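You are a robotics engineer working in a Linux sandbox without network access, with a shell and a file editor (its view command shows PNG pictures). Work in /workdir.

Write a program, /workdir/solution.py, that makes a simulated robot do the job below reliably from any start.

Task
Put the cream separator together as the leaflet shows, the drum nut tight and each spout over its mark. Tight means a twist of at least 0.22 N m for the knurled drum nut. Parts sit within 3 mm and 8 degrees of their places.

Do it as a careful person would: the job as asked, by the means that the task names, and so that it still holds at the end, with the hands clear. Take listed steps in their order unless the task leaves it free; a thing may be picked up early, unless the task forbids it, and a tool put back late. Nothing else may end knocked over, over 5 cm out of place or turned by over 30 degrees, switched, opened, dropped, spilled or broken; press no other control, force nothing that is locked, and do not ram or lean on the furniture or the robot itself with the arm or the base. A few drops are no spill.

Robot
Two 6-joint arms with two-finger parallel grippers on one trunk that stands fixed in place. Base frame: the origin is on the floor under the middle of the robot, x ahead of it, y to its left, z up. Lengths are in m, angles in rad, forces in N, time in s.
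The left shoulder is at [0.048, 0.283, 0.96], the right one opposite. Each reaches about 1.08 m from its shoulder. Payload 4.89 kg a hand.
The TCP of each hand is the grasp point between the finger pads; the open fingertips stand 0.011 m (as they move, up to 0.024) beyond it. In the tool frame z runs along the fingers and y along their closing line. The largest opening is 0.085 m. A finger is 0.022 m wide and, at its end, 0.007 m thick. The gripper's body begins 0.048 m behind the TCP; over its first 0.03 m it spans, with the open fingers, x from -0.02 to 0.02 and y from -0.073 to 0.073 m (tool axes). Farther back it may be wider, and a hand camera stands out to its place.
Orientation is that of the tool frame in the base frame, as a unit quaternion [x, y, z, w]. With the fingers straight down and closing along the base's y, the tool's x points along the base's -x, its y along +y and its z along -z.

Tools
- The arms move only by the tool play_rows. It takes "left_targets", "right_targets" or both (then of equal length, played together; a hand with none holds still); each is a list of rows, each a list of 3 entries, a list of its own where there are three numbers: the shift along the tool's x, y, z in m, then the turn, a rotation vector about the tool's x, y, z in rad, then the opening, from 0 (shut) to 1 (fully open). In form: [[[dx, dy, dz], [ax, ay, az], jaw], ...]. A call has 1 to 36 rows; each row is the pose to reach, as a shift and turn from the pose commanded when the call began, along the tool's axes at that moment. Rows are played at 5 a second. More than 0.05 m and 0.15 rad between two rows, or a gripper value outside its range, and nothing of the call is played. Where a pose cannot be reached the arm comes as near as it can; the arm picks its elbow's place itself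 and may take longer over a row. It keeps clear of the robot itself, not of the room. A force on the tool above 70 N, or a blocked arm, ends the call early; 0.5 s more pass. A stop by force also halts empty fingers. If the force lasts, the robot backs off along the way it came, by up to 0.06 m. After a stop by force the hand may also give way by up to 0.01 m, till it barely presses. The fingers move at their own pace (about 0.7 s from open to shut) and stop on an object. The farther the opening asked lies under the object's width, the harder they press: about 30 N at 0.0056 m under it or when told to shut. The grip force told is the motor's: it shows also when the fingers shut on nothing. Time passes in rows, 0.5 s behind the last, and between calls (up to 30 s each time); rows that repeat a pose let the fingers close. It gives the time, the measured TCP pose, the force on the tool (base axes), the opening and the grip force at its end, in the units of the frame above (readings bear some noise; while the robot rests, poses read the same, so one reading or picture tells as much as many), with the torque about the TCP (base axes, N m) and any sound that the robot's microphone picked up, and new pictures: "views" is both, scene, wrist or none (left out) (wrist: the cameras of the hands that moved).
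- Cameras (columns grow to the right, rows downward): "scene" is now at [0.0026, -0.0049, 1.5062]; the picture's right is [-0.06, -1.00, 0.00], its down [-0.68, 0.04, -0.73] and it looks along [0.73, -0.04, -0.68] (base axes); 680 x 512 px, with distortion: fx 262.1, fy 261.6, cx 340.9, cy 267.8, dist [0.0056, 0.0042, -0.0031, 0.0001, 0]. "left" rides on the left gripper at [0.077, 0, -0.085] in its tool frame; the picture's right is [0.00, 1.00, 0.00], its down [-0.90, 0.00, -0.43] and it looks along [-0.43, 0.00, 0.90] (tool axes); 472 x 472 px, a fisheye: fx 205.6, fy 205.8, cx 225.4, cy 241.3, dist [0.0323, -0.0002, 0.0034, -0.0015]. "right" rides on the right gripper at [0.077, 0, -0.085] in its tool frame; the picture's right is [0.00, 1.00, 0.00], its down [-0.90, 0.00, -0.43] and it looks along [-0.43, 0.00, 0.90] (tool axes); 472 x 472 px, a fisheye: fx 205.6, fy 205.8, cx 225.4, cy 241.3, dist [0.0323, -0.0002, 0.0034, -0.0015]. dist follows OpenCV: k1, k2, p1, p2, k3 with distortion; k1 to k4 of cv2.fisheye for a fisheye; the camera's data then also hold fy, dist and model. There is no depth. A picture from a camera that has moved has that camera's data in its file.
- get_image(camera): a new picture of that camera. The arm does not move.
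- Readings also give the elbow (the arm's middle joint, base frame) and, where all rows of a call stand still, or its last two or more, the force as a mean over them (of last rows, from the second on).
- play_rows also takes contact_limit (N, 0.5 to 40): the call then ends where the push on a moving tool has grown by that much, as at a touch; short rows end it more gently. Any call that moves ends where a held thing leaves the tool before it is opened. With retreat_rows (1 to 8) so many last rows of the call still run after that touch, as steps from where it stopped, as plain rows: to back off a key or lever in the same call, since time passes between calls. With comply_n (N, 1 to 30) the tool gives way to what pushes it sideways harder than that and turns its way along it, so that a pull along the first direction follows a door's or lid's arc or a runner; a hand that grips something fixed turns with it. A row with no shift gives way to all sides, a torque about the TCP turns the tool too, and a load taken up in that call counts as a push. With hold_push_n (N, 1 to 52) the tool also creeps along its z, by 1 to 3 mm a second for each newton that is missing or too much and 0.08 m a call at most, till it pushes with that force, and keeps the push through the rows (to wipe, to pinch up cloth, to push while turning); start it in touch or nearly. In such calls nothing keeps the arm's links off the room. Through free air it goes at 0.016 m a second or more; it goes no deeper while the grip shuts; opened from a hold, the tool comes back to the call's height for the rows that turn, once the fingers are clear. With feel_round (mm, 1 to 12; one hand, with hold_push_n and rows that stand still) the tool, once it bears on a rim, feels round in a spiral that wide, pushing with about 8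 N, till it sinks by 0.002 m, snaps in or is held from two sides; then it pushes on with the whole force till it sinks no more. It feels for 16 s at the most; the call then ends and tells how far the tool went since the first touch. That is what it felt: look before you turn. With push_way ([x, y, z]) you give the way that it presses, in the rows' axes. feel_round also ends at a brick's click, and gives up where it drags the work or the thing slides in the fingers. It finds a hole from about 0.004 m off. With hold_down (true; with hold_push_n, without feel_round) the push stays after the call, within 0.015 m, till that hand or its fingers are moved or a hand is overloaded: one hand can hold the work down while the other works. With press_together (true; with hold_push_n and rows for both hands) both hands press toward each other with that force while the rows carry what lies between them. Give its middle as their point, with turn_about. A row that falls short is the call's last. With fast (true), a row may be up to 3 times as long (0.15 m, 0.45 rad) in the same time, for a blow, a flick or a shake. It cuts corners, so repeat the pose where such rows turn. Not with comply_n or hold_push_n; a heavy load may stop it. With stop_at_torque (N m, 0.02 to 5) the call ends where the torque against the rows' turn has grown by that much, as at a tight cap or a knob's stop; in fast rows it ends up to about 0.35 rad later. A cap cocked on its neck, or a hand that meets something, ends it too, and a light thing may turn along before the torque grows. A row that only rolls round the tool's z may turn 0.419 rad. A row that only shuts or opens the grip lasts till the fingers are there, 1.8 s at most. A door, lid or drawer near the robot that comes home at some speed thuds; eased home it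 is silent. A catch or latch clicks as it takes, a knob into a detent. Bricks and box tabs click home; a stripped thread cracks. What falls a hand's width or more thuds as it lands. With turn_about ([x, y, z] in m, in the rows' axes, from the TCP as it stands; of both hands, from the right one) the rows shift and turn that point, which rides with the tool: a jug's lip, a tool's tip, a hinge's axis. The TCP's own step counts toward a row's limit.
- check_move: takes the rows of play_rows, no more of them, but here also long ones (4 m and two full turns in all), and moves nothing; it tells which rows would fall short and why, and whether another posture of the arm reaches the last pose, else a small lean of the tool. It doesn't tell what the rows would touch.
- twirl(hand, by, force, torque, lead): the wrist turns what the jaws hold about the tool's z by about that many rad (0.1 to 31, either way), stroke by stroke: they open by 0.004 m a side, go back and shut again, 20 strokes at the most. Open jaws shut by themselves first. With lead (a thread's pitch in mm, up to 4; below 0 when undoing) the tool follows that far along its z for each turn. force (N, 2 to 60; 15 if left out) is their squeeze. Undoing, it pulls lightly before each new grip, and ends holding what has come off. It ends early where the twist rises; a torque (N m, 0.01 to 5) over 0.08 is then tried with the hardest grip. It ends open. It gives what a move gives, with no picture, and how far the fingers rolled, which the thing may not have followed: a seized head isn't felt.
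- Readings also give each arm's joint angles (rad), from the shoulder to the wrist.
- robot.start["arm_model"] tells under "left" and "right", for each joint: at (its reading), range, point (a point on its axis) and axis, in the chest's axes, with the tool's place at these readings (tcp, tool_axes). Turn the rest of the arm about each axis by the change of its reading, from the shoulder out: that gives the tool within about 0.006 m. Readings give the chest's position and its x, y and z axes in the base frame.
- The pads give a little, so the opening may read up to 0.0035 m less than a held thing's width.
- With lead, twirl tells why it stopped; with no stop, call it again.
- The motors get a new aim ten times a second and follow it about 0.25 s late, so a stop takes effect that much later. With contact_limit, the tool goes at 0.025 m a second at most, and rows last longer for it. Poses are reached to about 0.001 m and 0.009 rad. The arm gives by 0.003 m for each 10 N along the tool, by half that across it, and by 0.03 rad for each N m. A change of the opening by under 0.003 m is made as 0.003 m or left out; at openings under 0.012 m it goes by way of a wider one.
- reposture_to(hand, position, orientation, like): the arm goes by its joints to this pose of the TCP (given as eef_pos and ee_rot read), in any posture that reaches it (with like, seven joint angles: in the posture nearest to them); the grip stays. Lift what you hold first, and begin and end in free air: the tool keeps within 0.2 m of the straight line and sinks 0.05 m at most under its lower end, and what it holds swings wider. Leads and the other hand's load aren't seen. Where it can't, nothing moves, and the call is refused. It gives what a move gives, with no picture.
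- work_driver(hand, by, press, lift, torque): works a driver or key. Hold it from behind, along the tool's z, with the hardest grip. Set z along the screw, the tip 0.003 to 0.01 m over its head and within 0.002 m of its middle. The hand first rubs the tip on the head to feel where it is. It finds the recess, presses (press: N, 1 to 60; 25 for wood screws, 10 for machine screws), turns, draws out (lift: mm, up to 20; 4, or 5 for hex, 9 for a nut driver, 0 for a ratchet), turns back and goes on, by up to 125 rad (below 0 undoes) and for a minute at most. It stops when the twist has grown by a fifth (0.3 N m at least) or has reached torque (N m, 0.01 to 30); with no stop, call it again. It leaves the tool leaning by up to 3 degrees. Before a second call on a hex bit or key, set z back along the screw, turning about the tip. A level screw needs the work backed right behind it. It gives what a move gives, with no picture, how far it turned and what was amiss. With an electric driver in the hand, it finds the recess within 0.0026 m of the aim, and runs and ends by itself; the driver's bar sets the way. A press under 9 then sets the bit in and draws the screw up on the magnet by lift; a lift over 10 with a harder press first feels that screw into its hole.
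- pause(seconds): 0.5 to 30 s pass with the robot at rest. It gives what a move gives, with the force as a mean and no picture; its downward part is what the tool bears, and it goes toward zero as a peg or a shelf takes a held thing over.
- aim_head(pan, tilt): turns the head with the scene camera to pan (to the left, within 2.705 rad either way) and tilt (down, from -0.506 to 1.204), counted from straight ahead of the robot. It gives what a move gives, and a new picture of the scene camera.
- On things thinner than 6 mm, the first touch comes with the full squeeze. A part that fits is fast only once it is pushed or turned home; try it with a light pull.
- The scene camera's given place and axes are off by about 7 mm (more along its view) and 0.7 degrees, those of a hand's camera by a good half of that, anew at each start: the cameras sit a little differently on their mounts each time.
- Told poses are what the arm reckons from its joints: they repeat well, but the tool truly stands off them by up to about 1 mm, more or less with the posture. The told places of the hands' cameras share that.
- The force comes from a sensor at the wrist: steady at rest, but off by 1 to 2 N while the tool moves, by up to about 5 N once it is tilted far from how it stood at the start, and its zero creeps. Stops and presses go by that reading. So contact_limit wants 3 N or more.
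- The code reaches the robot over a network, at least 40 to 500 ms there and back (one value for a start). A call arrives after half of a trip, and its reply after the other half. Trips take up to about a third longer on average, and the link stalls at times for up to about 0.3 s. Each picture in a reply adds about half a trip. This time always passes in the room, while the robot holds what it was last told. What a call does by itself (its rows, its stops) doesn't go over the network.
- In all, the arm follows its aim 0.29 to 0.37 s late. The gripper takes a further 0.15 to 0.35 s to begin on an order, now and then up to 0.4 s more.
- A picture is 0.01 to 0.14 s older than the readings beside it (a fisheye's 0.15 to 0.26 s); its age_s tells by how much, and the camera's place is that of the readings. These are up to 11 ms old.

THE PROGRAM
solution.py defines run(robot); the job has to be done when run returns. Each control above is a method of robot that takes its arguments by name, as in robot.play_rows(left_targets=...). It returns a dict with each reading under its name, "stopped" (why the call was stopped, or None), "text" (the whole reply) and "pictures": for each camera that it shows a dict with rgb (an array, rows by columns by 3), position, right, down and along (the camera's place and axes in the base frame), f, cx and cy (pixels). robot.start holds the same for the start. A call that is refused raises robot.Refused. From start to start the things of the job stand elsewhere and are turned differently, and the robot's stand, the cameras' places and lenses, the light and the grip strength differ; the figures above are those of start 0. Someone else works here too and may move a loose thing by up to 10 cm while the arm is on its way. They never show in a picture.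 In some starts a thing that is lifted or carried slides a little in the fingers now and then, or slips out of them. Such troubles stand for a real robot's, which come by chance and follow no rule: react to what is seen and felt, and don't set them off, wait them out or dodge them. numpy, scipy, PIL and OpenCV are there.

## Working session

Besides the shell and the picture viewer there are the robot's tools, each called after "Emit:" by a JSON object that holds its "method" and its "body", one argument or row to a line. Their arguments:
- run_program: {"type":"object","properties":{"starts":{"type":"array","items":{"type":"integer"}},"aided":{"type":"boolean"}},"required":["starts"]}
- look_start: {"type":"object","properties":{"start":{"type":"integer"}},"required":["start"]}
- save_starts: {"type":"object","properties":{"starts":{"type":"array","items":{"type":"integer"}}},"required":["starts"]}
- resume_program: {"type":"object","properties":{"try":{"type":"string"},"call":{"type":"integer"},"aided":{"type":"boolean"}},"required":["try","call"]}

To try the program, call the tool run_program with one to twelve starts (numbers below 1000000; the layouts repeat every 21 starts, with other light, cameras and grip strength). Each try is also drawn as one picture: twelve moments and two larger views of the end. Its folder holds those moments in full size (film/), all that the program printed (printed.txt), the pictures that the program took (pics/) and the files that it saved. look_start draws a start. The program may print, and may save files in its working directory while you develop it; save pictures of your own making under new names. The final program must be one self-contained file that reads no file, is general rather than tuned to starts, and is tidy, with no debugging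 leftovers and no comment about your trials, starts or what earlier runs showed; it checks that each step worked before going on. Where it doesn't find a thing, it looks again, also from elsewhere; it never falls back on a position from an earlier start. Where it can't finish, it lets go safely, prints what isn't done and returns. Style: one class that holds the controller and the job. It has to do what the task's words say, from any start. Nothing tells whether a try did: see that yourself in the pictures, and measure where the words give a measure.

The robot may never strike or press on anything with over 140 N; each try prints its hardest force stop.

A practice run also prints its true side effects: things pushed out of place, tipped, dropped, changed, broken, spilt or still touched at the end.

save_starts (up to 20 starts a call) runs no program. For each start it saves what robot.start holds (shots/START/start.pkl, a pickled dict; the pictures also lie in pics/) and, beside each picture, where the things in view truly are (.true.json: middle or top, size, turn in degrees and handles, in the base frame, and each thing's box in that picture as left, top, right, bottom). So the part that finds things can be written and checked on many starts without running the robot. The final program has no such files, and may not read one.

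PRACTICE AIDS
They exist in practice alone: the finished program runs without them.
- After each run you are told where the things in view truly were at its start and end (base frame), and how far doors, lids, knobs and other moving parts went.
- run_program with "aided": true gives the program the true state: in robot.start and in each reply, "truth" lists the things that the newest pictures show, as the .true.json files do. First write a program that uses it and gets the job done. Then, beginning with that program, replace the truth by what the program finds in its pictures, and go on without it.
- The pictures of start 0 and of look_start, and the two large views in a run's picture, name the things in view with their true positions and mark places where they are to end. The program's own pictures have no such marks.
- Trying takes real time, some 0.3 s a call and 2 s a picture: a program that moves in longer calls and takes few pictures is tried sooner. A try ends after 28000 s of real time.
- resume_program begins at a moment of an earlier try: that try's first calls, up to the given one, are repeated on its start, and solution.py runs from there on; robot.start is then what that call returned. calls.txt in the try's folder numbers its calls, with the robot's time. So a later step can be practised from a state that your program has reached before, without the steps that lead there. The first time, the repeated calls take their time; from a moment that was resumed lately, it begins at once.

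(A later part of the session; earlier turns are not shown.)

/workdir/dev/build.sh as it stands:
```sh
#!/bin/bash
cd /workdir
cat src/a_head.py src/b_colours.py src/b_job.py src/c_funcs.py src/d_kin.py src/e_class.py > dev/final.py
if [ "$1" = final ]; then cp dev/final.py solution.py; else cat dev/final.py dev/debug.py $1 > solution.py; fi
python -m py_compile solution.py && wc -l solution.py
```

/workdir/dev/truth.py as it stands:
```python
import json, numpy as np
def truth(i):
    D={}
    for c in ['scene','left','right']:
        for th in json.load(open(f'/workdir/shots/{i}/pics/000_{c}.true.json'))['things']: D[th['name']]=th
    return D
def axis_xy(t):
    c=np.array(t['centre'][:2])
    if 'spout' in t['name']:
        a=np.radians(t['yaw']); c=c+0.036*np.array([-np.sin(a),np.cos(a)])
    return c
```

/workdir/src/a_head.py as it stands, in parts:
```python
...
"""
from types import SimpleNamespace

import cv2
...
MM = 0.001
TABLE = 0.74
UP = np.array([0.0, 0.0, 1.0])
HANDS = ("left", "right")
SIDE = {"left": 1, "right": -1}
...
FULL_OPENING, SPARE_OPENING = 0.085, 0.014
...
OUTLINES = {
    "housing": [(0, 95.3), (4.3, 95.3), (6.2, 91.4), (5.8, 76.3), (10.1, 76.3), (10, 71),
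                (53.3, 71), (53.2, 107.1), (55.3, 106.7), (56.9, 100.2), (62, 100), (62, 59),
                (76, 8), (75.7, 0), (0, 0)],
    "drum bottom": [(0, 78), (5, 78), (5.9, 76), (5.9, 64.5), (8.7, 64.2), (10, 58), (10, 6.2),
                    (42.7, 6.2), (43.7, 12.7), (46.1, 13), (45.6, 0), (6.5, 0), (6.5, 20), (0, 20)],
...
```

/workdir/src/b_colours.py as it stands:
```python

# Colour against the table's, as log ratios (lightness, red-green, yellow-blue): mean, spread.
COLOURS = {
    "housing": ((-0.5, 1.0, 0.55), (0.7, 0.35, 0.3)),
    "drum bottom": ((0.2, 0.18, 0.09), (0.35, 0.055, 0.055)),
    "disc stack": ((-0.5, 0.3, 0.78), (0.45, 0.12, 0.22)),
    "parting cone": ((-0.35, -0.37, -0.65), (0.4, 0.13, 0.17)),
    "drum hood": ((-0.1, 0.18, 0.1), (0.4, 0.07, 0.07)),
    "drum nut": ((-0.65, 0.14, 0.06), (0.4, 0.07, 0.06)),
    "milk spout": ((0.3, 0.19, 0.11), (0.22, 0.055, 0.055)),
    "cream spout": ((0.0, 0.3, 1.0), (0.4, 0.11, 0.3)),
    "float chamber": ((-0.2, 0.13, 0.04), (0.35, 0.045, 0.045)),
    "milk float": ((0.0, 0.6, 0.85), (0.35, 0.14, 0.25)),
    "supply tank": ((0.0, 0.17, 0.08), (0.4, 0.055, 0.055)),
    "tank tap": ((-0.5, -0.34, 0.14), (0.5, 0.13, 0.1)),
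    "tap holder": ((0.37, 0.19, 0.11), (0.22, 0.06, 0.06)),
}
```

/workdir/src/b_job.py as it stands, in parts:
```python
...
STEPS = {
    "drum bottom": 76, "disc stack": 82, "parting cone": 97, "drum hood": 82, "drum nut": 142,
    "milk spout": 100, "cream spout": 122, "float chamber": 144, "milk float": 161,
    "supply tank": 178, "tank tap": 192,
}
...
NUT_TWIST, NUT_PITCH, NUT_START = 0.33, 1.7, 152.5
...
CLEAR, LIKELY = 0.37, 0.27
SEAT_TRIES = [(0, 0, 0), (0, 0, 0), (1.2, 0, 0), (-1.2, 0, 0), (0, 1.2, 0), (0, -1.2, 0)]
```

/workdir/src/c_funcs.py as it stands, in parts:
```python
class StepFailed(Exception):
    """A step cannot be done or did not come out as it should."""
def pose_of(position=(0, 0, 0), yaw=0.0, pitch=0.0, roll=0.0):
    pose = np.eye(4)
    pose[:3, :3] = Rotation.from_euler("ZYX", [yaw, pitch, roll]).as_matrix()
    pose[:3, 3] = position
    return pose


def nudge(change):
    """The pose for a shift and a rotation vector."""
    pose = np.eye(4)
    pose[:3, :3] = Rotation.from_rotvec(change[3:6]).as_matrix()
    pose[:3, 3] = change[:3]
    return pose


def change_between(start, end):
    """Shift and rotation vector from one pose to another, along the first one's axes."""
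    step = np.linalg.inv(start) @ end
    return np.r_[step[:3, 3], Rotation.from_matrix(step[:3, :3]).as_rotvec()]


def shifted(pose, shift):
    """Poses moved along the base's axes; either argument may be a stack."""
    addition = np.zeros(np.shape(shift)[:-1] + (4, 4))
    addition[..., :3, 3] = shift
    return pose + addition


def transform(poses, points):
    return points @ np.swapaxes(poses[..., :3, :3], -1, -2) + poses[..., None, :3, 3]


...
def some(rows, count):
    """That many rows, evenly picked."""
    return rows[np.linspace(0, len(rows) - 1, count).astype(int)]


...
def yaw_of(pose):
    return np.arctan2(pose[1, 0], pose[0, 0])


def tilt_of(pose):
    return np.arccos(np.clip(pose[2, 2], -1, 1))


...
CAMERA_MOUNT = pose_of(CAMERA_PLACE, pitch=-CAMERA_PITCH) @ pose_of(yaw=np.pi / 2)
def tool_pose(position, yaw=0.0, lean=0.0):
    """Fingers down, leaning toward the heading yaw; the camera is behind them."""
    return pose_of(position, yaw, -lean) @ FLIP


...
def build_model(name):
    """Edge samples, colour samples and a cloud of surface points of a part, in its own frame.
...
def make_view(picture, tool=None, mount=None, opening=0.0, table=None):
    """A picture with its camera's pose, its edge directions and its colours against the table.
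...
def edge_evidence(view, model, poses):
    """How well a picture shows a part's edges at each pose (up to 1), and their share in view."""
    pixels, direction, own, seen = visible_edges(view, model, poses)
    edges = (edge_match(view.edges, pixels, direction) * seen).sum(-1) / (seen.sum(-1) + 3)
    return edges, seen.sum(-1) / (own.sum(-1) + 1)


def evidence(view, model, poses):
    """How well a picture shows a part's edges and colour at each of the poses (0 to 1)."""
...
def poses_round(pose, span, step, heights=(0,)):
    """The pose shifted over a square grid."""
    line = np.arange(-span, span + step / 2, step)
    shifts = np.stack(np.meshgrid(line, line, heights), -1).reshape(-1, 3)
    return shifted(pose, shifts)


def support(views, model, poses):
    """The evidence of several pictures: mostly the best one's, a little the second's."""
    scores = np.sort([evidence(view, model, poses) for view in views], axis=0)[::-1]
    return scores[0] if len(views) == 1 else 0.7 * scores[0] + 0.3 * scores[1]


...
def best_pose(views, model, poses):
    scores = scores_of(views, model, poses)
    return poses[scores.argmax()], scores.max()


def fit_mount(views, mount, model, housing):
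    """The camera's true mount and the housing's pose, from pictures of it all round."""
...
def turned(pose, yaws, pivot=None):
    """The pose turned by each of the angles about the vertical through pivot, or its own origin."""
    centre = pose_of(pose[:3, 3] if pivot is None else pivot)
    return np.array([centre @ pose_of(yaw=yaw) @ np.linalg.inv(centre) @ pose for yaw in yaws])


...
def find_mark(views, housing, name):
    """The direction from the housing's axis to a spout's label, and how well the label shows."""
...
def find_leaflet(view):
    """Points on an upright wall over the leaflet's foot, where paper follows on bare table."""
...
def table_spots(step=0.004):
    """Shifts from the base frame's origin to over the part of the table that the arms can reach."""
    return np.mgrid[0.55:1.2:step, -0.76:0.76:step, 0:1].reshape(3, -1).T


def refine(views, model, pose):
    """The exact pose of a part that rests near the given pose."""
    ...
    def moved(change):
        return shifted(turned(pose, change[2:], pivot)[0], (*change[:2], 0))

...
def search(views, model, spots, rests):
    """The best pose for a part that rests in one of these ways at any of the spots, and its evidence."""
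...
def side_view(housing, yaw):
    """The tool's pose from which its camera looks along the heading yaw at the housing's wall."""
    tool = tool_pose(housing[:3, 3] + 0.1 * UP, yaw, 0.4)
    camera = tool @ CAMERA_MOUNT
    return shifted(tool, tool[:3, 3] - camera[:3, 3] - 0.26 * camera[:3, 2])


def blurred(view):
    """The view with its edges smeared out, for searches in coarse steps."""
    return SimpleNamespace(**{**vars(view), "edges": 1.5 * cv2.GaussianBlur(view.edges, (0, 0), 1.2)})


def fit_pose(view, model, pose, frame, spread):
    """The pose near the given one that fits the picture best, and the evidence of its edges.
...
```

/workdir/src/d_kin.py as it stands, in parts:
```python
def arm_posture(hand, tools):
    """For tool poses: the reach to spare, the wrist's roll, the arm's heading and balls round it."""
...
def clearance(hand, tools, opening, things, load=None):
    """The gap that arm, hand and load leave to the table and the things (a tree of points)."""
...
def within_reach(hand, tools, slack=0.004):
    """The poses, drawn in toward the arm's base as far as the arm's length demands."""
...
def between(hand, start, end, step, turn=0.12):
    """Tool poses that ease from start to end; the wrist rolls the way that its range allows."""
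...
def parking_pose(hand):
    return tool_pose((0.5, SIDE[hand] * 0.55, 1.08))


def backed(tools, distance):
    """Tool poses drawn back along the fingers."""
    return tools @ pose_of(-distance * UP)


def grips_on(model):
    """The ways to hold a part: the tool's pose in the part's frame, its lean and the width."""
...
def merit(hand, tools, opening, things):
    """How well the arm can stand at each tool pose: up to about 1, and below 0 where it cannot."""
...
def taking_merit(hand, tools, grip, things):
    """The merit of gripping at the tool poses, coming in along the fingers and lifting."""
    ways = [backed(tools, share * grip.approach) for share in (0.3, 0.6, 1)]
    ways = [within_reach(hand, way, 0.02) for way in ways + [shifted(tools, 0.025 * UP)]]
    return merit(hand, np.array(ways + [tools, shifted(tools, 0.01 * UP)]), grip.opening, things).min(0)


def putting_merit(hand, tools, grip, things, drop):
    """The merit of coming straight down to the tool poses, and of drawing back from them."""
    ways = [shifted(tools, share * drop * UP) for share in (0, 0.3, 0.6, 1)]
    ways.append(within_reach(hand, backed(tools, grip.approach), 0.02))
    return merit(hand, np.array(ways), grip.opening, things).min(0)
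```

```bash
cd /workdir; cp -r src dev/src_v1; cat > src/e_class.py <<'EOF'


class SeparatorAssembler:
    """Drives the two arms, one at a time, keeps track of the parts and does the job."""

    def __init__(self, robot):
        self.robot = robot
        self.reading = robot.start
        self.models = {name: build_model(name) for name in OUTLINES}
        self.grips = {name: grips_on(self.models[name]) for name in STEPS}
        self.hand = HANDS[0]
        self.aim = self.tool()
        self.opening = FULL_OPENING
        self.load = None
        self.mount = dict.fromkeys(HANDS, CAMERA_MOUNT)
        self.table_colour = {}
        self.housing = {}
        self.marks = {}
        self.leaflet = np.empty((0, 3))
        self.free_area = None
        self.poses = {}
        self.seated = []
        self.random = np.random.default_rng(0)

    # Moving

    def tool(self):
        pose = pose_of(self.reading[self.hand + "_eef_pos"])
        pose[:3, :3] = Rotation.from_quat(self.reading[self.hand + "_ee_rot"]).as_matrix()
        return pose

    def width(self):
        return self.reading[self.hand + "_gripper_width"]

    def play(self, tools, **options):
        """Plays tool poses as rows. Returns why that was stopped, or None."""
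        tools, stopped = list(tools), None
        while tools and not stopped:
            changes = np.array([change_between(self.aim, tool) for tool in tools[:36]])
            count = np.r_[np.linalg.norm(changes[:, 3:], axis=1) < 2.9, False].argmin()
            jaw = self.opening / FULL_OPENING
            rows = [[change[:3].tolist(), change[3:].tolist(), jaw] for change in changes[:count]]
            self.reading = self.robot.play_rows(**{self.hand + "_targets": rows}, **options)
            stopped = self.reading["stopped"]
            self.aim = self.tool() if stopped or "hold_push_n" in options else tools[count - 1]
            tools = tools[count:]
            if self.load and stopped:
                self.reading = self.robot.pause(seconds=0.5)
            if self.load and self.width() < self.load.grip.width / 2:
                name, self.load = self.load.name, None
                raise StepFailed(f"the {name} slipped out of the fingers")
        return stopped

    def move(self, goal, step=0.03, **options):
        goal = within_reach(self.hand, goal, 0.0005)
        return self.play([*between(self.hand, self.aim, goal, step), goal], **options)

    def settle(self, goal):
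        """Goes the last bit to a pose in free air, as exactly as the arm can."""
        for _ in range(3):
            self.move(goal, 0.015)
            error = change_between(goal, self.tool())
            if np.linalg.norm(error[:3]) < 0.6 * MM and np.linalg.norm(error[3:]) < 0.006:
                return
            self.aim = goal @ nudge(0.8 * error)

    def set_opening(self, opening):
        self.opening = opening
        self.play([self.aim] * 3)

    def obstacles(self, *left_out):
        clouds = [transform(pose, self.models[name].cloud)
                  for name, pose in self.poses.items() if name not in left_out]
        return cKDTree(np.vstack(clouds + [self.leaflet]))

    def detours(self, start, goal):
        """Corners for paths from start to goal: straight, over the top, then more roundabout."""
        yield []
        top = max(start[2, 3], goal[2, 3])
        for height in top + np.arange(0, 0.2, 0.03):
            yield [shifted(end, (height - end[2, 3]) * UP) for end in (start, goal)]
        for _ in range(60):
            height = top + self.random.uniform(0, 0.15)
            first, last = (shifted(end, self.random.uniform((-0.1, -0.1, 0), (0.1, 0.1, 0.04))
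                                   * self.random.integers(2)) for end in (start, goal))
            yield [first, *(shifted(end, (height - end[2, 3]) * UP) for end in (first, last)), last]

    def travel(self, goal):
        """Goes to a pose in free air by a path that keeps clear of the things."""
        hand, start, goal = self.hand, self.aim, within_reach(self.hand, goal, 0.001)
        things, opening, load = self.obstacles(), max(self.opening, self.width()), None
        if self.load:
            load = transform(self.load.pose, some(self.models[self.load.name].cloud, 400))
        gaps = clearance(hand, np.array([start, goal]), opening, things, load)
        best_lack, best = np.inf, None
        for corners in self.detours(start, goal):
            corners = [start, *(within_reach(hand, corner, 0.01) for corner in corners), goal]
            legs = [between(hand, *leg, 0.035) for leg in zip(corners, corners[1:])
                    if not np.allclose(*leg)]
            path = within_reach(hand, np.concatenate(legs + [[goal]]), 0.001)
            wanted = [gap + 0.3 * np.linalg.norm(path[:, :3, 3] - end[:3, 3], axis=1)
                      for gap, end in zip(gaps, (start, goal))]
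            wanted = np.clip(np.minimum(*wanted), 0.006, 0.03)
            lack = (1 - clearance(hand, path, opening, things, load) / wanted).max()
            if lack < best_lack:
                best_lack, best = lack, path
            if lack < 0.25:
                break
        if self.play(best, **({"contact_limit": 8} if best_lack > 0.6 else {})):
            raise StepFailed(f"the {hand} hand was stopped on its way")
        self.aim = goal @ nudge(0.7 * change_between(goal, self.tool()))

    def park(self):
        self.travel(parking_pose(self.hand))

    def take_turn(self, hand):
        """Makes this hand the working one, with the other one parked."""
        if hand != self.hand:
            self.park()
            self.hand = hand
            self.aim, self.opening = self.tool(), min(self.width(), FULL_OPENING)

    # Seeing

    def look(self):
        hand = self.hand
        picture = self.robot.get_image(camera=hand)["pictures"][hand]
        left, _, right = np.linalg.svd(np.column_stack(
            [picture[key] for key in ("right", "down", "along")]))
        tool = self.tool()
        tool[:3, :3] = left @ right @ CAMERA_MOUNT[:3, :3].T
        view = make_view(picture, tool, self.mount[hand], self.width(), self.table_colour.get(hand))
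        self.table_colour.setdefault(hand, view.table)
        return view

    def look_from(self, tool):
        self.travel(tool)
        self.play([self.aim])
        return self.look()

    def overview(self):
        """Finds the leaflet and, roughly, the housing with the head's camera."""
        model = self.models["housing"]
        self.take_turn(HANDS[1])
        self.take_turn(HANDS[0])
        for pan, tilt in ((0, 0.72), (0.15, 0.85), (-0.15, 0.6)):
            view = make_view(self.robot.aim_head(pan=pan, tilt=tilt)["pictures"]["scene"])
            pose, score = search([view], model, table_spots(), model.rests[:1])
            if score > 0.25:
                self.poses["housing"], self.leaflet = pose, find_leaflet(view)
                return
        raise StepFailed("the housing is not to be seen")

    def calibrate(self):
        """Measures the housing, a spout's mark and the camera's mount with the working hand."""
        hand, model, housing = self.hand, self.models["housing"], self.poses["housing"]
        side, spout = SIDE[hand], "milk spout" if hand == "left" else "cream spout"
        above = housing[:3, 3] + (-0.02, side * 0.03, 0.16)
        views = [self.look_from(tool_pose(above, side * yaw)) for yaw in (1.5, 0, -1.9)]
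        housing, _ = best_pose(views, model, poses_round(housing, 0.04, 0.004))
        views.append(self.look_from(side_view(housing, -side * 0.87)))
        mount, housing = fit_mount(views, self.mount[hand], model, housing)
        if support(views, model, housing) < 0.3:
            raise StepFailed("the housing could not be measured")
        self.mount[hand], self.housing[hand], self.poses["housing"] = mount, housing, housing
        for yaw in (-0.4, -1.3, 0.2, None):
            self.marks[spout], score = find_mark(views, housing, spout)
            if score > 0.7:
                return
            if yaw is None:
                raise StepFailed(f"the mark for the {spout} is not to be seen")
            views.append(self.look_from(side_view(housing, side * yaw)))

    def survey(self, hand, x=0.83):
        """Pictures of one hand's side of the table."""
        self.take_turn(hand)
        self.opening = FULL_OPENING
        height = max(1.03, self.stack_top() + 0.08)
        middle = self.poses["housing"][1, 3] / 2
        return [self.look_from(tool_pose((x, middle + SIDE[hand] * y, height), 0, 0.15))
                for y in (0.15, 0.45)]

    def free_spots(self, spots, name):
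        """Those of the spots where the part would not stand in another thing."""
        for other, pose in self.poses.items():
            if other != name and {name, other} != {"tank tap", "tap holder"}:
                apart = 0.8 * (self.models[other].radius + self.models[name].radius)
                spots = spots[np.hypot(*(spots - pose[:3, 3])[:, :2].T) > apart]
        return spots

    def find(self, views, name, near=None, any_way=False):
        """The best pose for a loose part in the pictures, and the evidence for it."""
        model, spots = self.models[name], self.free_spots(table_spots(), name)
        if near is not None:
            spots = spots[np.hypot(*(spots - near[:3, 3])[:, :2].T) < 0.16]
        found = [search(views, model, spots, model.rests[:1])]
        if any_way or found[0][1] < CLEAR:
            found.append(search(views, model, spots, model.rests[1:]))
        return max(found, key=lambda entry: entry[1])

    def find_parts(self, views, names):
        """Notes where the named things are on the table, the clearest ones first."""
        found = {name: self.find(views, name) for name in names}
        while found:
            name = max(found, key=lambda key: found[key][1])
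            pose, score = found.pop(name)
            if score < LIKELY:
                break
            if len(self.free_spots(pose[None, :3, 3], name)):
                self.poses[name] = pose
            else:
                found[name] = self.find(views, name)

    def find_again(self, name, near):
        """Looks for a lost part: where it was last, then all over the table from several places."""
        if near is not None:
            self.take_turn("left" if near[1, 3] > self.poses["housing"][1, 3] else "right")
            self.opening = FULL_OPENING
            height = max(0.98, self.stack_top() + 0.06)
            views = [self.look_from(tool_pose((near[0, 3] + x, near[1, 3] + y, height)))
                     for x, y in ((-0.04, -0.05), (0.04, 0.05))]
            pose, score = self.find(views, name, near, any_way=True)
            if score > LIKELY:
                self.poses[name] = pose
                return
        for x in (0.83, 0.68, 0.95):
            views = self.survey("left", x) + self.survey("right", x)
            pose, score = self.find(views, name, any_way=True)
            if score > LIKELY:
                self.poses[name] = pose
                return
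        raise StepFailed(f"the {name} is not to be seen")

    def follow_parts(self, view):
        """Follows loose things near the camera that have been moved."""
        for name, pose in self.poses.items():
            model = self.models[name]
            if name in ["housing"] + self.seated or edge_evidence(view, model, pose)[1] < 0.5:
                continue
            if best_pose([view], model, poses_round(pose, 0.002, MM))[1] < 0.2:
                spots = poses_round(pose_of((*pose[:2, 3], 0)), 0.12, 0.004)[:, :3, 3]
                found, score = search([view], model, self.free_spots(spots, name), model.rests[:1])
                if score > CLEAR:
                    self.poses[name] = found

    def measure_load(self):
        """Notes whether and how the held part has slid in the fingers."""
        load = self.load
        view, model = self.look(), self.models[load.name]
        pose, pads = view.tool @ load.pose, view.tool @ pose_of(0.012 * UP)
        before = edge_evidence(view, model, pose)[0]
        fitted, score = fit_pose(view, model, pose, pads, SLIDE_SPREAD)
        if max(score, before) < 0.8 * load.score:
            fits = [(fitted, score + 0.03)] + fit_slides(view, model, pose, pads)
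            fitted, score = max(fits, key=lambda fit: fit[1])
        if score > 1.1 * before + 0.01:
            load.pose = np.linalg.inv(view.tool) @ fitted

    # Planning

    def stack_top(self):
        return max(self.poses[name][2, 3] + self.models[name].height
                   for name in ["housing"] + self.seated)

    def seats(self, name, hand):
        """The poses in which a part is seated: a spout over its mark, others turned any way."""
        yaws = [self.marks[name]] if name in self.marks else np.radians(np.arange(0, 360, 10))
        return turned(self.housing[hand] @ pose_of(STEPS[name] * MM * UP), yaws)

    def drop(self, name):
        """How far above its seat a part has to come in to pass over what is there."""
        return self.stack_top() + 0.012 - TABLE - STEPS[name] * MM

    def seating_merits(self, name, hand, things):
        """For each grip, how well the hand can seat the part when it holds it so."""
        merits, by_lean = [], {}
        for grip in self.grips[name]:
            if name in self.marks:
                usable, by_lean = not grip.radial and grip.tool[0, 0] < 0, {}
            else:
                usable = grip.lean == 0 or name != "drum nut"
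            if usable and grip.lean not in by_lean:
                tools = self.seats(name, hand) @ grip.tool
                by_lean[grip.lean] = putting_merit(hand, tools, grip, things, self.drop(name)).max()
            merits.append(by_lean[grip.lean] if usable else -1)
        return np.array(merits)

    def choices(self, name, pose, seating, things, direct=False):
        """The ways to take a part at a pose, best first; direct ones seat it without a regrip."""
        grips, choices = self.grips[name], []
        tools = pose @ np.array([grip.tool for grip in grips])
        level = (np.abs(tools[:, 2, 1]) < 0.1) & (tools[:, 2, 2] < -0.3)
        for hand, radial in product(HANDS, (False, True)):
            usable = level & [grip.radial == radial for grip in grips]
            usable = np.flatnonzero(usable & (seating[hand] > 0 if direct else True))
            if not len(usable):
                continue
            taking = taking_merit(hand, tools[usable], grips[usable[0]], things)
            putting = seating[hand][usable]
            values = np.minimum(taking, putting) + 0.3 * (taking + putting)
            values = np.where(putting > 0, values, taking - 4)
            values -= 0.8 * np.arccos(np.minimum(-tools[usable, 2, 2], 1)) + 0.5 * radial
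            values -= 2 * max(0, -SIDE[hand] * pose[1, 3])
            choices += [SimpleNamespace(hand=hand, grip=grips[index], value=value,
                                        direct=seating[hand][index] > 0)
                        for index, value in zip(usable[taking > 0], values[taking > 0])]
        return sorted(choices, key=lambda choice: -choice.value)

    def stopover(self, name, hand, grip, held, near):
        """A free pose on the table where the part, held so, can be put down to be gripped anew."""
        model, things = self.models[name], self.obstacles(name)
        seating = {each: self.seating_merits(name, each, things) for each in HANDS}
        spots = table_spots(0.02)
        spots = spots[(np.clip(spots[:, :2], *self.free_area) == spots[:, :2]).all(1)]
        room = things.query(spots + (TABLE + 0.01) * UP)[0] - max(model.radius, model.height / 2)
        slack = {each: arm_posture(each, shifted(tool_pose(0.8 * UP), spots)).slack for each in HANDS}
        taking = np.max([np.minimum(slack[each], 0.03 * seating[each].max()) for each in HANDS], 0)
        cost = np.hypot(*(spots - near[:3, 3])[:, :2].T) + 6 * np.maximum(0.06 - room, 0)
        cost += 20 * np.maximum(0.03 - np.minimum(slack[hand], taking), 0)
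        lying = name == "tank tap"
        rests = turned(model.rests[lying], np.radians(np.arange(0, 360, 15)), (0, 0, 0))
        for spot in spots[np.argsort(cost)[:60:3]]:
            poses = shifted(rests, spot)
            gaps = things.query(transform(poses, some(model.cloud, 300)))[0].min(1)
            merits = putting_merit(hand, poses @ np.linalg.inv(held), grip, things, 0.03)
            merits = np.minimum(merits, (gaps - 0.015) / 0.02)
            order = np.argsort(-merits)[:(merits > 0.2).sum()]
            for pose in poses[order[:12 if lying or name in self.marks else 1]]:
                choices = self.choices(name, pose, seating, things, direct=True)
                if choices and choices[0].value > 0.3:
                    return pose
        return None

    def plan(self, name):
        """The best way to take a part: to seat it directly, or else to set it down more handily."""
        things, pose = self.obstacles(name), self.poses[name]
        seating = {hand: self.seating_merits(name, hand, things) for hand in HANDS}
        tried = set()
        for choice in self.choices(name, pose, seating, things):
            kind = (choice.hand, choice.grip.lean, choice.grip.radial)
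            if choice.direct:
                return choice
            if kind not in tried and len(tried) < 12:
                tried.add(kind)
                held = np.linalg.inv(choice.grip.tool)
                if self.stopover(name, choice.hand, choice.grip, held, pose) is not None:
                    return choice
        raise StepFailed(f"there is no way to take hold of the {name}")

    # Handling

    def sight(self, view, name):
        """Measures a loose part anew in a close picture; returns how far it is from where it was."""
        model, before = self.models[name], self.poses[name]
        pose = refine([view], model, best_pose([view], model, poses_round(before, 0.004, MM))[0])
        if evidence(view, model, pose) < 0.12 or edge_evidence(view, model, pose)[0] < 0.35:
            raise StepFailed(f"the {name} is not where it was")
        self.poses[name] = pose
        return np.linalg.norm(pose[:3, 3] - before[:3, 3])

    def approach(self, name):
        """Brings the open fingers over a loose part, following what is moved. Returns the choice."""
        for _ in range(4):
            choice, known = self.plan(name), dict(self.poses)
            self.take_turn(choice.hand)
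            self.opening = choice.grip.opening
            view = self.look_from(backed(known[name] @ choice.grip.tool, choice.grip.approach))
            self.follow_parts(view)
            self.sight(view, name)
            if all(np.allclose(pose[:3, 3], self.poses[other][:3, 3], atol=0.006)
                   for other, pose in known.items()):
                return choice
        raise StepFailed(f"the {name} does not stay in its place")

    def pick(self, name):
        """Takes a part up. Returns whether that grip will do to seat it."""
        choice = self.approach(name)
        grip, model = choice.grip, self.models[name]
        goal = self.poses[name] @ grip.tool
        self.settle(backed(goal, grip.approach - 0.015))
        if self.sight(self.look(), name) > 0.002:
            raise StepFailed(f"the {name} has moved")
        if self.move(goal, 0.005, contact_limit=6):
            raise StepFailed(f"the fingers met something on their way to the {name}")
        self.set_opening(0)
        if abs(self.width() - grip.width) > 0.004:
            raise StepFailed(f"the {name} is not between the fingers")
        view = self.look()
        pose = refine([view], model, self.poses.pop(name))
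        self.load = SimpleNamespace(name=name, grip=grip, pose=np.linalg.inv(view.tool) @ pose,
                                    score=edge_evidence(view, model, pose)[0])
        self.move(shifted(self.aim, 0.025 * UP), 0.01)
        self.measure_load()
        return choice.direct

    def lower(self, target, drop):
        """Brings the load down onto a pose till it touches; returns how far above that it ends."""
        load = self.load
        for _ in range(3):
            held = load.pose
            self.settle(shifted(target, drop * UP) @ np.linalg.inv(held))
            self.measure_load()
            if load.pose is held:
                break
        goal = target @ np.linalg.inv(load.pose)
        self.move(shifted(goal, -0.005 * UP), 0.0025, contact_limit=6)
        return self.tool()[2, 3] - goal[2, 3]

    def release(self):
        """Lets go of the load where it is and draws the hand back."""
        load, self.load = self.load, None
        self.poses[load.name] = self.tool() @ load.pose
        self.set_opening(load.grip.opening)
        self.move(backed(self.aim, load.grip.approach), 0.012)

    def set_down(self):
        """Puts the load down on a free spot of the table."""
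        load = self.load
        target = self.stopover(load.name, self.hand, load.grip, load.pose, self.tool())
        if target is None:
            raise StepFailed(f"there is no room to set the {load.name} down")
        self.travel(shifted(target, 0.025 * UP) @ np.linalg.inv(load.pose))
        self.lower(target, 0.015)
        self.release()
        self.poses[load.name] = target

    def seat(self):
        """Brings the load to its seat and lets go of it there."""
        load = self.load
        name, drop, seats = load.name, self.drop(load.name), self.seats(load.name, self.hand)
        tools = seats @ np.linalg.inv(load.pose)
        seat = seats[putting_merit(self.hand, tools, load.grip, self.obstacles(), drop).argmax()]
        self.travel(shifted(seat, drop * UP) @ np.linalg.inv(load.pose))
        self.measure_load()
        for offset in SEAT_TRIES:
            short = self.lower(shifted(seat, np.array(offset) * MM), drop - 0.006)
            if name == "drum bottom" and 0.0025 < short < 0.018:
                short = self.turn_onto_spindle(seat)
            if name == "drum nut":
                short -= (NUT_START - STEPS[name]) * MM
            if short < 0.0025:
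                break
            self.move(shifted(self.aim, max(drop - short - 0.012, 0.004) * UP), 0.008)
            self.measure_load()
        else:
            raise StepFailed(f"the {name} does not go down to its seat")
        if name == "drum nut":
            self.tighten()
        self.release()
        self.poses[name] = seat
        self.check_seat(name)
        self.seated.append(name)

    def check_seat(self, name):
        self.look()

    def turn_onto_spindle(self, seat):
        """Turns the drum bottom under a light push till its socket drops over the hexagon."""
        start, things, yaws = self.aim, self.obstacles(), np.arange(1, 31) * 0.04
        way = max((turned(start, sign * yaws, seat[:3, 3]) for sign in (1, -1)),
                  key=lambda tools: merit(self.hand, tools, self.load.grip.opening, things).min())
        self.play(way, hold_push_n=6, stop_at_torque=0.12, push_way=(-start[2, :3]).tolist())
        self.move(shifted(self.aim, -0.02 * UP), 0.0025, contact_limit=8)
        return (self.tool() @ self.load.pose)[2, 3] - seat[2, 3]

    def tighten(self):
        """Starts the nut on its thread and screws it down till the twist is reached."""
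        self.play([self.aim @ pose_of(yaw=0.1 * row) for row in range(1, 21)], hold_push_n=6)
        for _ in range(4):
            self.reading = self.robot.twirl(hand=self.hand, by=20, force=20, torque=NUT_TWIST,
                                            lead=NUT_PITCH)
            self.aim, self.opening = self.tool(), self.width()
            if self.reading["stopped"]:
                break
        if "rose to the torque" not in (self.reading["stopped"] or ""):
            self.load = None
            raise StepFailed("the drum nut has not come tight")

    def recover(self):
        """After a failed step: sets down what is held, or frees the fingers."""
        if self.load:
            foot = (self.aim @ self.load.pose)[:3, 3]
            over_stack = np.hypot(*(foot - self.poses["housing"][:3, 3])[:2]) < 0.06
            lift = self.stack_top() + 0.012 - foot[2] if over_stack else 0
            self.move(shifted(self.aim, max(lift, 0.01) * UP), 0.008)
            self.set_down()
        else:
            self.set_opening(min(self.width() + SPARE_OPENING, FULL_OPENING))
            self.move(backed(self.aim, 0.05), 0.01)

    # The job

    def install(self, name):
        """Does one step of the leaflet, beginning it anew whenever something goes wrong."""
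        near, failed = None, False
        for _ in range(10):
            try:
                if failed:
                    self.recover()
                failed = False
                if name not in self.poses:
                    self.find_again(name, near)
                if self.pick(name):
                    return self.seat()
                self.set_down()
            except StepFailed as failure:
                print(f"Trying again: {failure}.")
                near, failed = self.poses.pop(name, self.tool()), True
        raise StepFailed(f"the {name} could not be seated")

    def assemble(self):
        self.overview()
        views = []
        for hand in HANDS:
            self.take_turn(hand)
            self.calibrate()
            views += self.survey(hand)
        self.find_parts(views, [name for name in OUTLINES if name != "housing"])
        places = np.array([pose[:2, 3] for pose in self.poses.values()])
        self.free_area = places.min(0), places.max(0)
        for name in STEPS:
            self.install(name)
        self.park()


def run(robot):
    SeparatorAssembler(robot).assemble()
EOF
python - <<'EOF'
p='/workdir/src/a_head.py'; s=open(p).read()
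s=s.replace("from types import SimpleNamespace\n","from itertools import product\nfrom types import SimpleNamespace\n"); open(p,'w').write(s)
p='/workdir/src/b_job.py'; s=open(p).read()
s+='''# How far a part may have shifted (m) and turned (rad) between the pads, along the tool's axes.
SLIDE_SPREAD = (0.003, 0.0007, 0.003, 0.007, 0.05, 0.007)
'''; open(p,'w').write(s)
p='/workdir/src/c_funcs.py'; s=open(p).read()
s+='''

def fit_slides(view, model, pose, pads):
    """Fits for a held part that may have slid or swung far between the pads."""
    slides = np.array([nudge([1.5 * MM * x, 0, 1.5 * MM * z, 0, 0.04 * pitch, 0])
                       for x, z, pitch in product(range(-5, 6), range(-3, 9), range(-8, 9))])
    poses, rough = pads @ slides @ np.linalg.inv(pads) @ pose, blurred(view)
    scores = np.concatenate([edge_evidence(rough, model, batch)[0]
                             for batch in np.array_split(poses, 8)])
    return [fit_pose(view, model, start, pads, SLIDE_SPREAD)
            for start in poses[np.argsort(-scores)[:8]]]
'''; open(p,'w').write(s)
EOF
export OMP_NUM_THREADS=1; (timeout 500 python dev/plan_all.py 13 4 5 6 7 > /tmp/p1.txt 2>&1 &) ; timeout 500 python dev/plan_all.py 8 9 0 1 18 19; sleep 20; cat /tmp/p1.txt
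```

```text
init 5.187845945358276 {'drum bottom': (552, -88, 88), 'disc stack': (504, -80, 80), 'parting cone': (504, -80, 80), 'drum hood': (504, -80, 80), 'drum nut': (312, -48, 48), 'milk spout': (432, -40, 40), 'cream spout': (432, -40, 40), 'float chamber': (168, -24, 24), 'milk float': (216, -32, 32), 'supply tank': (168, -24, 24), 'tank tap': (552, -88, 88)}
8 H[0.8  0.05] drbot:l16/1.5 dista:l0/0.8 pacon:l0/1.0 drhoo:l0/1.1 drnut:l0/1.1 mispo:r0/1.4 crspo:l24/0.4 flcha:r8/1.6 miflo:l0/0.6 sutan:r8/1.6 tatap:r16/1.5 8
9 H[ 0.85 -0.  ] drbot:l8/1.6 dista:l8/0.7 pacon:l8/0.9 drhoo:l8/1.0 drnut:l0/0.7 mispo:r0/1.3 crspo:l32R/-3.8>> crspo:l16/0.3 flcha:r8/1.6 miflo:l8/0.5 sutan:r8/1.6 tatap:r24/1.4 8
0 H[0.8 0. ] drbot:l8/1.6 dista:l0/0.8 pacon:l0/1.0 drhoo:l0/1.1 drnut:l0/1.1 mispo:r0/1.3 crspo:l0/1.3 flcha:r0/1.8 miflo:l0/0.6 sutan:r0/1.7 tatap:r16/1.5 7
1 H[0.8 0. ] drbot:l0/1.8 dista:l0/0.8 pacon:l0/1.0 drhoo:l8/1.0 drnut:l0/1.1 mispo:r0/1.3 crspo:l-8/0.7 flcha:r0/1.8 miflo:l0/0.6 sutan:r0/1.7 tatap:r16/1.5 8
18 H[ 0.85 -0.05] drbot:l8/1.6 dista:l8/0.7 pacon:l8/0.9 drhoo:l16/0.9 drnut:r0/1.0 mispo:r0/1.3 crspo:l16/-3.1>> crspo:r0/1.0 flcha:r0/1.7 miflo:l8/0.5 sutan:r8/1.6 tatap:r16/1.5 7
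19 H[0.8 0.1] drbot:l0/1.8 dista:l0/0.8 pacon:l0/1.0 drhoo:l0/1.1 drnut:l0/1.1 mispo:l0/1.3 crspo:l16/1.1 flcha:r8/1.6 miflo:l0/0.6 sutan:r8/1.5 tatap:r24/1.4 9
init 5.318100690841675 {'drum bottom': (552, -88, 88), 'disc stack': (504, -80, 80), 'parting cone': (504, -80, 80), 'drum hood': (504, -80, 80), 'drum nut': (312, -48, 48), 'milk spout': (432, -40, 40), 'cream spout': (432, -40, 40), 'float chamber': (168, -24, 24), 'milk float': (216, -32, 32), 'supply tank': (168, -24, 24), 'tank tap': (552, -88, 88)}
13 H[ 0.8 -0.1] drbot:r0/1.8 dista:l8/0.7 pacon:l8/0.9 drhoo:l8/1.0 drnut:l0/-2.9>> drnut:r0/0.8 mispo:r0/1.3 crspo:l40R/-4.1>> crspo:r16/0.8 flcha:r8/1.6 miflo:l8/0.5 sutan:r0/1.8 tatap:r0/1.7 8
4 H[ 0.8 -0.1] drbot:r16/1.5 dista:l8/0.7 pacon:l8/0.9 drhoo:r0/1.1 drnut:l0/-2.9>> drnut:r0/0.7 mispo:r0/1.3 crspo:l16R/-3.6>> crspo:r16/0.6 flcha:r8/1.6 miflo:l8/0.5 sutan:r0/1.8 tatap:r24/1.4 9
5 H[0.8  0.05] drbot:l0/1.8 dista:l0/0.8 pacon:l0/1.0 drhoo:l8/1.0 drnut:l0/1.1 mispo:r0/1.3 crspo:l0/1.3 flcha:r16/1.5 miflo:l0/0.6 sutan:r8/1.6 tatap:r16/1.5 7
6 H[ 0.8  -0.05] drbot:l0/1.7 dista:r0/0.8 pacon:l0/1.0 drhoo:l0/1.0 drnut:l-40/-3.9>> drnut:l0/1.0 mispo:r0/1.3 crspo:l0/1.3 flcha:r0/1.8 miflo:l24/0.3 sutan:r0/1.8 tatap:r64/1.5 9
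7 H[0.8 0. ] drbot:l0/1.8 dista:l0/0.8 pacon:l0/1.0 drhoo:l0/1.1 drnut:l0/1.1 mispo:r0/1.4 crspo:l-24/1.2 flcha:r0/1.8 miflo:l0/0.6 sutan:r0/1.7 tatap:r16/1.5 8
```

```bash
cd /workdir; cat > dev/debug.py <<'EOF'


# ---- development wrapper ----
import pickle, time, traceback
np.set_printoptions(precision=1, suppress=True, linewidth=220)
TRACE = open('trace.txt', 'w')


def true_pose(t):
    """Only for upright things."""
    c = np.array(t['centre'][:2])
    if 'spout' in t['name']:
        a = np.radians(t['yaw']); c = c + 0.036 * np.array([-np.sin(a), np.cos(a)])
    return pose_of([*c, t['foot_top_z'][0]], np.radians(t['yaw'] - 90))


class Spy:
    def __init__(s, robot):
        s._r = robot; s.start = robot.start; s.Refused = robot.Refused; s.n = 0; s.truth = {}; s.last = None; s.t = 0
    def __getattr__(s, k):
        f = getattr(s._r, k)
        def call(**kw):
            rep = f(**kw); s.n += 1; s.last = rep; s.t = rep.get('time', s.t)
            if rep.get('pictures'):
                s.truth = {t['name'].replace('knurled ', ''): t for t in rep.get('truth') or []}
            lines = [l[:200] for l in rep['text'].split('\n') if not l.startswith(('left', 'right', 'chest', 'head', 'time', 'stops so')) and 'as much as was asked' not in l]
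            if lines and k not in ('get_image', 'aim_head') and (rep.get('stopped') or k == 'twirl' or 'sound' in rep['text'].lower() or 'heard' in rep['text'].lower() or 'short' in rep['text']):
                print(f'   #{s.n} {k} ', lines, file=TRACE, flush=True)
            return rep
        return call


class Debug(SeparatorAssembler):
    def __init__(s, robot):
        super().__init__(Spy(robot)); s.log = []; s.view = None
    def say(s, *a):
        print(f'#{s.robot.n} t={s.robot.t:.0f}', *a, file=TRACE, flush=True)
    def look(s):
        v = s.view = super().look(); hand = s.hand
        s.log.append(dict(n=s.robot.n, hand=hand, pic={k: x for k, x in s.robot.last['pictures'][hand].items() if k != 'rgb'}, tool=v.tool, mount=s.mount[hand], width=s.width(),
                          table=s.table_colour[hand], truth=s.robot.last.get('truth'), poses=dict(s.poses), load=dict(vars(s.load)) if s.load else None, housing=dict(s.housing),
                          seated=list(s.seated), why='<'.join(f.name for f in traceback.extract_stack()[-2:-7:-1])))
        return v
    def tr(s, name):
        t = s.robot.truth.get(name)
        if not t: return ''
        return f"true {(true_pose(t)[:3, 3] - s.poses['housing'][:3, 3]) * 1000} tilt {t['tilt']} yaw {t['yaw'] - 90}"
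    def rel(s, pose):
        return f"{(pose[:3, 3] - s.poses['housing'][:3, 3]) * 1000} tilt {np.degrees(tilt_of(pose)):.1f} yaw {np.degrees(yaw_of(pose)):.0f}"
    def calibrate(s):
        super().calibrate(); hand = s.hand
        s.say('cal', hand, change_between(CAMERA_MOUNT, s.mount[hand]) * 1000, s.housing[hand][:3, 3] * 1000, {k: float(round(np.degrees(v), 1)) for k, v in s.marks.items()})
    def find(s, views, name, *a, **k):
        t = time.time(); pose, score = super().find(views, name, *a, **k)
        s.say('find', name, f'{score:.2f}', s.rel(pose) if pose is not None else None, s.tr(name), f'{time.time() - t:.1f}s')
        return pose, score
    def sight(s, view, name):
        try:
            return super().sight(view, name)
        finally:
            m, p = s.models[name], s.poses[name]
            s.say('  sight', name, f'ev {evidence(view, m, p):.2f} edge {edge_evidence(view, m, p)[0]:.2f}', s.rel(p), s.tr(name))
    def measure_load(s):
        before = s.load.pose; super().measure_load(); v, m = s.view, s.models[s.load.name]
        s.log[-1]['after'] = s.load.pose
        s.say('  load', s.load.name, f'{s.load.score:.2f} {edge_evidence(v, m, v.tool @ before)[0]:.2f} {edge_evidence(v, m, v.tool @ s.load.pose)[0]:.2f}',
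              'kept' if before is s.load.pose else f'SLID {change_between(before, s.load.pose) * 1000}', 'at', s.rel(s.tool() @ s.load.pose), s.tr(s.load.name))
    def plan(s, name):
        t = time.time(); p = super().plan(name)
        s.say('PLAN', name, p.hand, f'value {p.value:.2f} lean {np.degrees(p.grip.lean):.0f}', 'radial' * p.grip.radial, s.rel(s.poses[name]), f'{time.time() - t:.1f}s')
        return p
    def move(s, goal, *a, **k):
        r = super().move(goal, *a, **k)
        if 'contact_limit' in k:
            s.say('  guarded', bool(r), 'off goal', (s.tool()[:3, 3] - goal[:3, 3]) * 1000, 'F', np.array(s.reading[s.hand + '_contact_force']))
        return r
    def play(s, tools, **k):
        if k.get('contact_limit') == 8 and traceback.extract_stack()[-2].name == 'travel': s.say('TIGHT PATH')
        return super().play(tools, **k)
    def set_opening(s, o):
        super().set_opening(o)
        s.say('  jaw', f'{o * 1000:.0f} -> {s.width() * 1000:.1f}', 'grip', s.reading[s.hand + '_grasp_force'], 'F', np.array(s.reading[s.hand + '_contact_force']))
    def recover(s):
        s.say('RECOVER', s.why); super().recover()
    def seat(s):
        name = s.load.name; super().seat(); s.say('SEATED', name, s.tr(name))
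    def set_down(s):
        name = s.load.name; super().set_down(); s.say('SET DOWN', name, s.rel(s.poses[name]))


def run(robot):
    job = Debug(robot); t = time.time()
    def init(self, text):
        Exception.__init__(self, text); job.why = text; job.say('FAILED', text)
    StepFailed.__init__ = init
    try:
        job.assemble()
    except Exception:
        print(traceback.format_exc()[-500:]); job.say(traceback.format_exc())
    finally:
        print('seated', len(job.seated), 'calls', job.robot.n, 'time', job.robot.t, 'real', round(time.time() - t))
        pickle.dump(job.log, open('log.pkl', 'wb'))
EOF
dev/build.sh
```

```text
1400 solution.py
```

Emit:
{"method": "run_program", "body": {
  "starts": [0,2,4,6],
  "aided": true
}}

```text
start 0: the program ran to its end; ended at 762 s after 331 calls; force stops 0; side effects: none; picture: runs/010_start0/film.png
truly, at the start (base frame, m): drum bottom middle [0.929, 0.132, 0.779], turned -19.0 degrees; disc stack middle [0.759, 0.311, 0.764], turned -93.0 degrees; parting cone middle [0.653, 0.379, 0.758], turned 26.0 degrees; drum hood middle [0.731, 0.171, 0.77], turned -83.0 degrees; milk spout middle [0.672, -0.231, 0.754], turned 3.0 degrees; cream spout middle [0.971, 0.342, 0.754], turned -63.0 degrees; float chamber middle [0.855, -0.197, 0.76], turned 97.0 degrees; milk float middle [0.808, 0.419, 0.752], turned -101.0 degrees; supply tank middle [0.961, -0.466, 0.781], turned 110.0 degrees; tank tap middle [0.73, -0.507, 0.785], turned -147.0 degrees; knurled drum nut middle [0.804, 0.528, 0.747], turned -7.0 degrees; tap holder middle [0.695, -0.39, 0.756], turned -90.0 degrees
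truly, at the end (base frame, m): milk spout middle [0.779, 0.028, 0.854], turned -142.0 degrees; cream spout middle [0.778, -0.028, 0.876], turned -39.0 degrees; float chamber middle [0.801, 0.0, 0.904], turned 120.0 degrees; milk float middle [0.789, 0.43, 0.753], turned 117.0 degrees; supply tank middle [0.961, -0.466, 0.781], turned 110.0 degrees; tank tap middle [0.73, -0.507, 0.785], turned -147.0 degrees; tap holder middle [0.695, -0.39, 0.756], turned -90.0 degrees
Trying again: the disc stack slipped out of the fingers.
Trying again: the milk float slipped out of the fingers.
Trying again: there is no way to take hold of the milk float.
Trying again: there is no way to take hold of the milk float.
Trying again: there is no way to take hold of the milk float.
Trying again: there is no way to take hold of the milk float.
Trying again: there is no way to take hold of the milk float.
Trying again: there is no way to take hold of the milk float.
Trying again: there is no way to take hold of the milk float.
Trying again: there is no way to take hold of the milk float.
Trying again: there is no way to take hold of the milk float.
Traceback (most recent call last):
  File "solution.py", line 1395, in run
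    job.assemble()
    ~~~~~~~~~~~~^^
  File "solution.py", line 1293, in assemble
    self.install(name)
    ~~~~~~~~~~~~^^^^^^
  File "solution.py", line 1280, in install
    raise StepFailed(f"the {name} could not be seated")
<run_path>.StepFailed: the milk float could not be seated

seated 8 calls 331 time 761.4 real 990

start 2: the program ran to its end; ended at 1113 s after 531 calls; force stops 0; side effects: none; picture: runs/010_start2/film.png
truly, at the start (base frame, m): drum bottom middle [0.655, 0.0, 0.779], turned 84.0 degrees; disc stack middle [0.738, 0.194, 0.764], turned 133.0 degrees; parting cone middle [0.772, 0.326, 0.758], turned -76.0 degrees; drum hood middle [0.941, 0.017, 0.77], turned 25.0 degrees; milk spout middle [0.667, -0.215, 0.754], turned 31.0 degrees; cream spout middle [0.992, 0.319, 0.754], turned 83.0 degrees; float chamber middle [0.865, -0.144, 0.76], turned -94.0 degrees; milk float middle [0.632, 0.411, 0.752], turned -119.0 degrees; supply tank middle [0.931, -0.373, 0.781], turned -113.0 degrees; tank tap middle [0.748, -0.536, 0.785], turned -91.0 degrees; knurled drum nut middle [0.834, 0.502, 0.747], turned 77.0 degrees; tap holder middle [0.695, -0.39, 0.756], turned -90.0 degrees
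truly, at the end (base frame, m): drum bottom middle [0.8, 0.0, 0.855], turned 97.0 degrees; disc stack middle [0.81, 0.312, 0.763], turned 156.0 degrees; parting cone middle [0.765, 0.328, 0.758], turned -76.0 degrees; drum hood middle [0.941, 0.017, 0.77], turned 25.0 degrees; milk spout middle [0.667, -0.215, 0.754], turned 31.0 degrees; cream spout middle [0.992, 0.319, 0.754], turned 83.0 degrees; float chamber middle [0.865, -0.144, 0.76], turned -94.0 degrees; milk float middle [0.632, 0.411, 0.752], turned -119.0 degrees; supply tank middle [0.931, -0.373, 0.781], turned -113.0 degrees; tank tap middle [0.748, -0.536, 0.785], turned -91.0 degrees; knurled drum nut middle [0.834, 0.502, 0.747], turned 77.0 degrees; tap holder middle [0.695, -0.39, 0.756], turned -90.0 degrees
Trying again: the disc stack slipped out of the fingers.
Trying again: there is no way to take hold of the disc stack.
Trying again: the disc stack is not to be seen.
Trying again: the disc stack is not to be seen.
Trying again: the disc stack is not to be seen.
Trying again: the disc stack is not to be seen.
Trying again: the disc stack is not to be seen.
Trying again: the disc stack is not to be seen.
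Trying again: the disc stack is not to be seen.
Trying again: the disc stack is not to be seen.
Traceback (most recent call last):
  File "solution.py", line 1395, in run
    job.assemble()
    ~~~~~~~~~~~~^^
  File "solution.py", line 1293, in assemble
    self.install(name)
    ~~~~~~~~~~~~^^^^^^
  File "solution.py", line 1280, in install
    raise StepFailed(f"the {name} could not be seated")
<run_path>.StepFailed: the disc stack could not be seated

seated 1 calls 531 time 1113.1 real 991

start 4: the program ran to its end; ended at 1054 s after 379 calls; force stops 0; side effects: none; picture: runs/010_start4/film.png
truly, at the start (base frame, m): drum bottom middle [0.953, -0.057, 0.779], turned -24.0 degrees; disc stack middle [0.804, 0.156, 0.764], turned 84.0 degrees; parting cone middle [0.648, 0.327, 0.758], turned -32.0 degrees; drum hood middle [0.641, -0.061, 0.77], turned 108.0 degrees; milk spout middle [0.695, -0.303, 0.754], turned -38.0 degrees; cream spout middle [1.023, 0.126, 0.754], turned 108.0 degrees; float chamber middle [0.949, -0.292, 0.76], turned 96.0 degrees; milk float middle [0.751, 0.059, 0.752], turned 137.0 degrees; supply tank middle [0.862, -0.568, 0.781], turned 117.0 degrees; tank tap middle [0.974, -0.397, 0.785], turned 42.0 degrees; knurled drum nut middle [0.854, 0.338, 0.747], turned -42.0 degrees; tap holder middle [0.695, -0.49, 0.756], turned -90.0 degrees
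truly, at the end (base frame, m): drum bottom middle [0.8, -0.1, 0.855], turned 90.0 degrees; drum hood middle [0.8, -0.1, 0.852], turned 70.0 degrees; milk spout middle [0.695, -0.303, 0.754], turned -38.0 degrees; cream spout middle [1.023, 0.126, 0.754], turned 108.0 degrees; float chamber middle [0.949, -0.292, 0.76], turned 96.0 degrees; milk float middle [0.751, 0.059, 0.752], turned 137.0 degrees; supply tank middle [0.862, -0.568, 0.781], turned 117.0 degrees; tank tap middle [0.974, -0.397, 0.785], turned 42.0 degrees; knurled drum nut middle [0.8, -0.1, 0.89], turned 61.0 degrees; tap holder middle [0.695, -0.49, 0.756], turned -90.0 degrees; leaflet middle [1.145, -0.247, 0.873], turned -90.0 degrees
Trying again: the drum nut has not come tight.
Trying again: the drum nut is not where it was.
Trying again: the drum nut is not where it was.
Trying again: there is no way to take hold of the drum nut.
Trying again: there is no way to take hold of the drum nut.
Trying again: the drum nut is not where it was.
Trying again: there is no way to take hold of the drum nut.
Trying again: there is no way to take hold of the drum nut.
Trying again: there is no way to take hold of the drum nut.
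Traceback (most recent call last):
  File "solution.py", line 1395, in run
    job.assemble()
    ~~~~~~~~~~~~^^
  File "solution.py", line 1293, in assemble
    self.install(name)
    ~~~~~~~~~~~~^^^^^^
  File "solution.py", line 1280, in install
    raise StepFailed(f"the {name} could not be seated")
<run_path>.StepFailed: the drum nut could not be seated

seated 4 calls 379 time 1053.7 real 1296

start 6: the program ran to its end; ended at 795 s after 304 calls; force stops 0; side effects: none; picture: runs/010_start6/film.png
truly, at the start (base frame, m): drum bottom middle [0.662, 0.189, 0.779], turned 83.0 degrees; disc stack middle [0.661, -0.028, 0.764], turned -99.0 degrees; parting cone middle [0.67, 0.402, 0.758], turned -14.0 degrees; drum hood middle [0.778, 0.132, 0.77], turned 6.0 degrees; milk spout middle [0.7, -0.22, 0.754], turned 5.0 degrees; cream spout middle [0.927, 0.274, 0.754], turned -171.0 degrees; float chamber middle [0.862, -0.289, 0.76], turned -90.0 degrees; milk float middle [0.981, 0.087, 0.752], turned -81.0 degrees; supply tank middle [0.869, -0.533, 0.781], turned 162.0 degrees; tank tap middle [0.611, -0.356, 0.75], turned -155.0 degrees; knurled drum nut middle [1.057, 0.152, 0.747], turned 172.0 degrees; tap holder middle [0.663, -0.404, 0.756], turned -119.0 degrees
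truly, at the end (base frame, m): milk spout middle [0.778, -0.022, 0.854], turned -140.0 degrees; cream spout middle [0.778, -0.078, 0.876], turned -39.0 degrees; float chamber middle [0.8, -0.05, 0.904], turned -70.0 degrees; milk float middle [0.8, -0.05, 0.913], turned -92.0 degrees; supply tank middle [0.799, -0.05, 0.959], turned -167.0 degrees; tank tap middle [0.799, -0.05, 0.977], turned 115.0 degrees; tap holder middle [0.663, -0.404, 0.756], turned -119.0 degrees
seated 11 calls 304 time 794.8 real 1079
```

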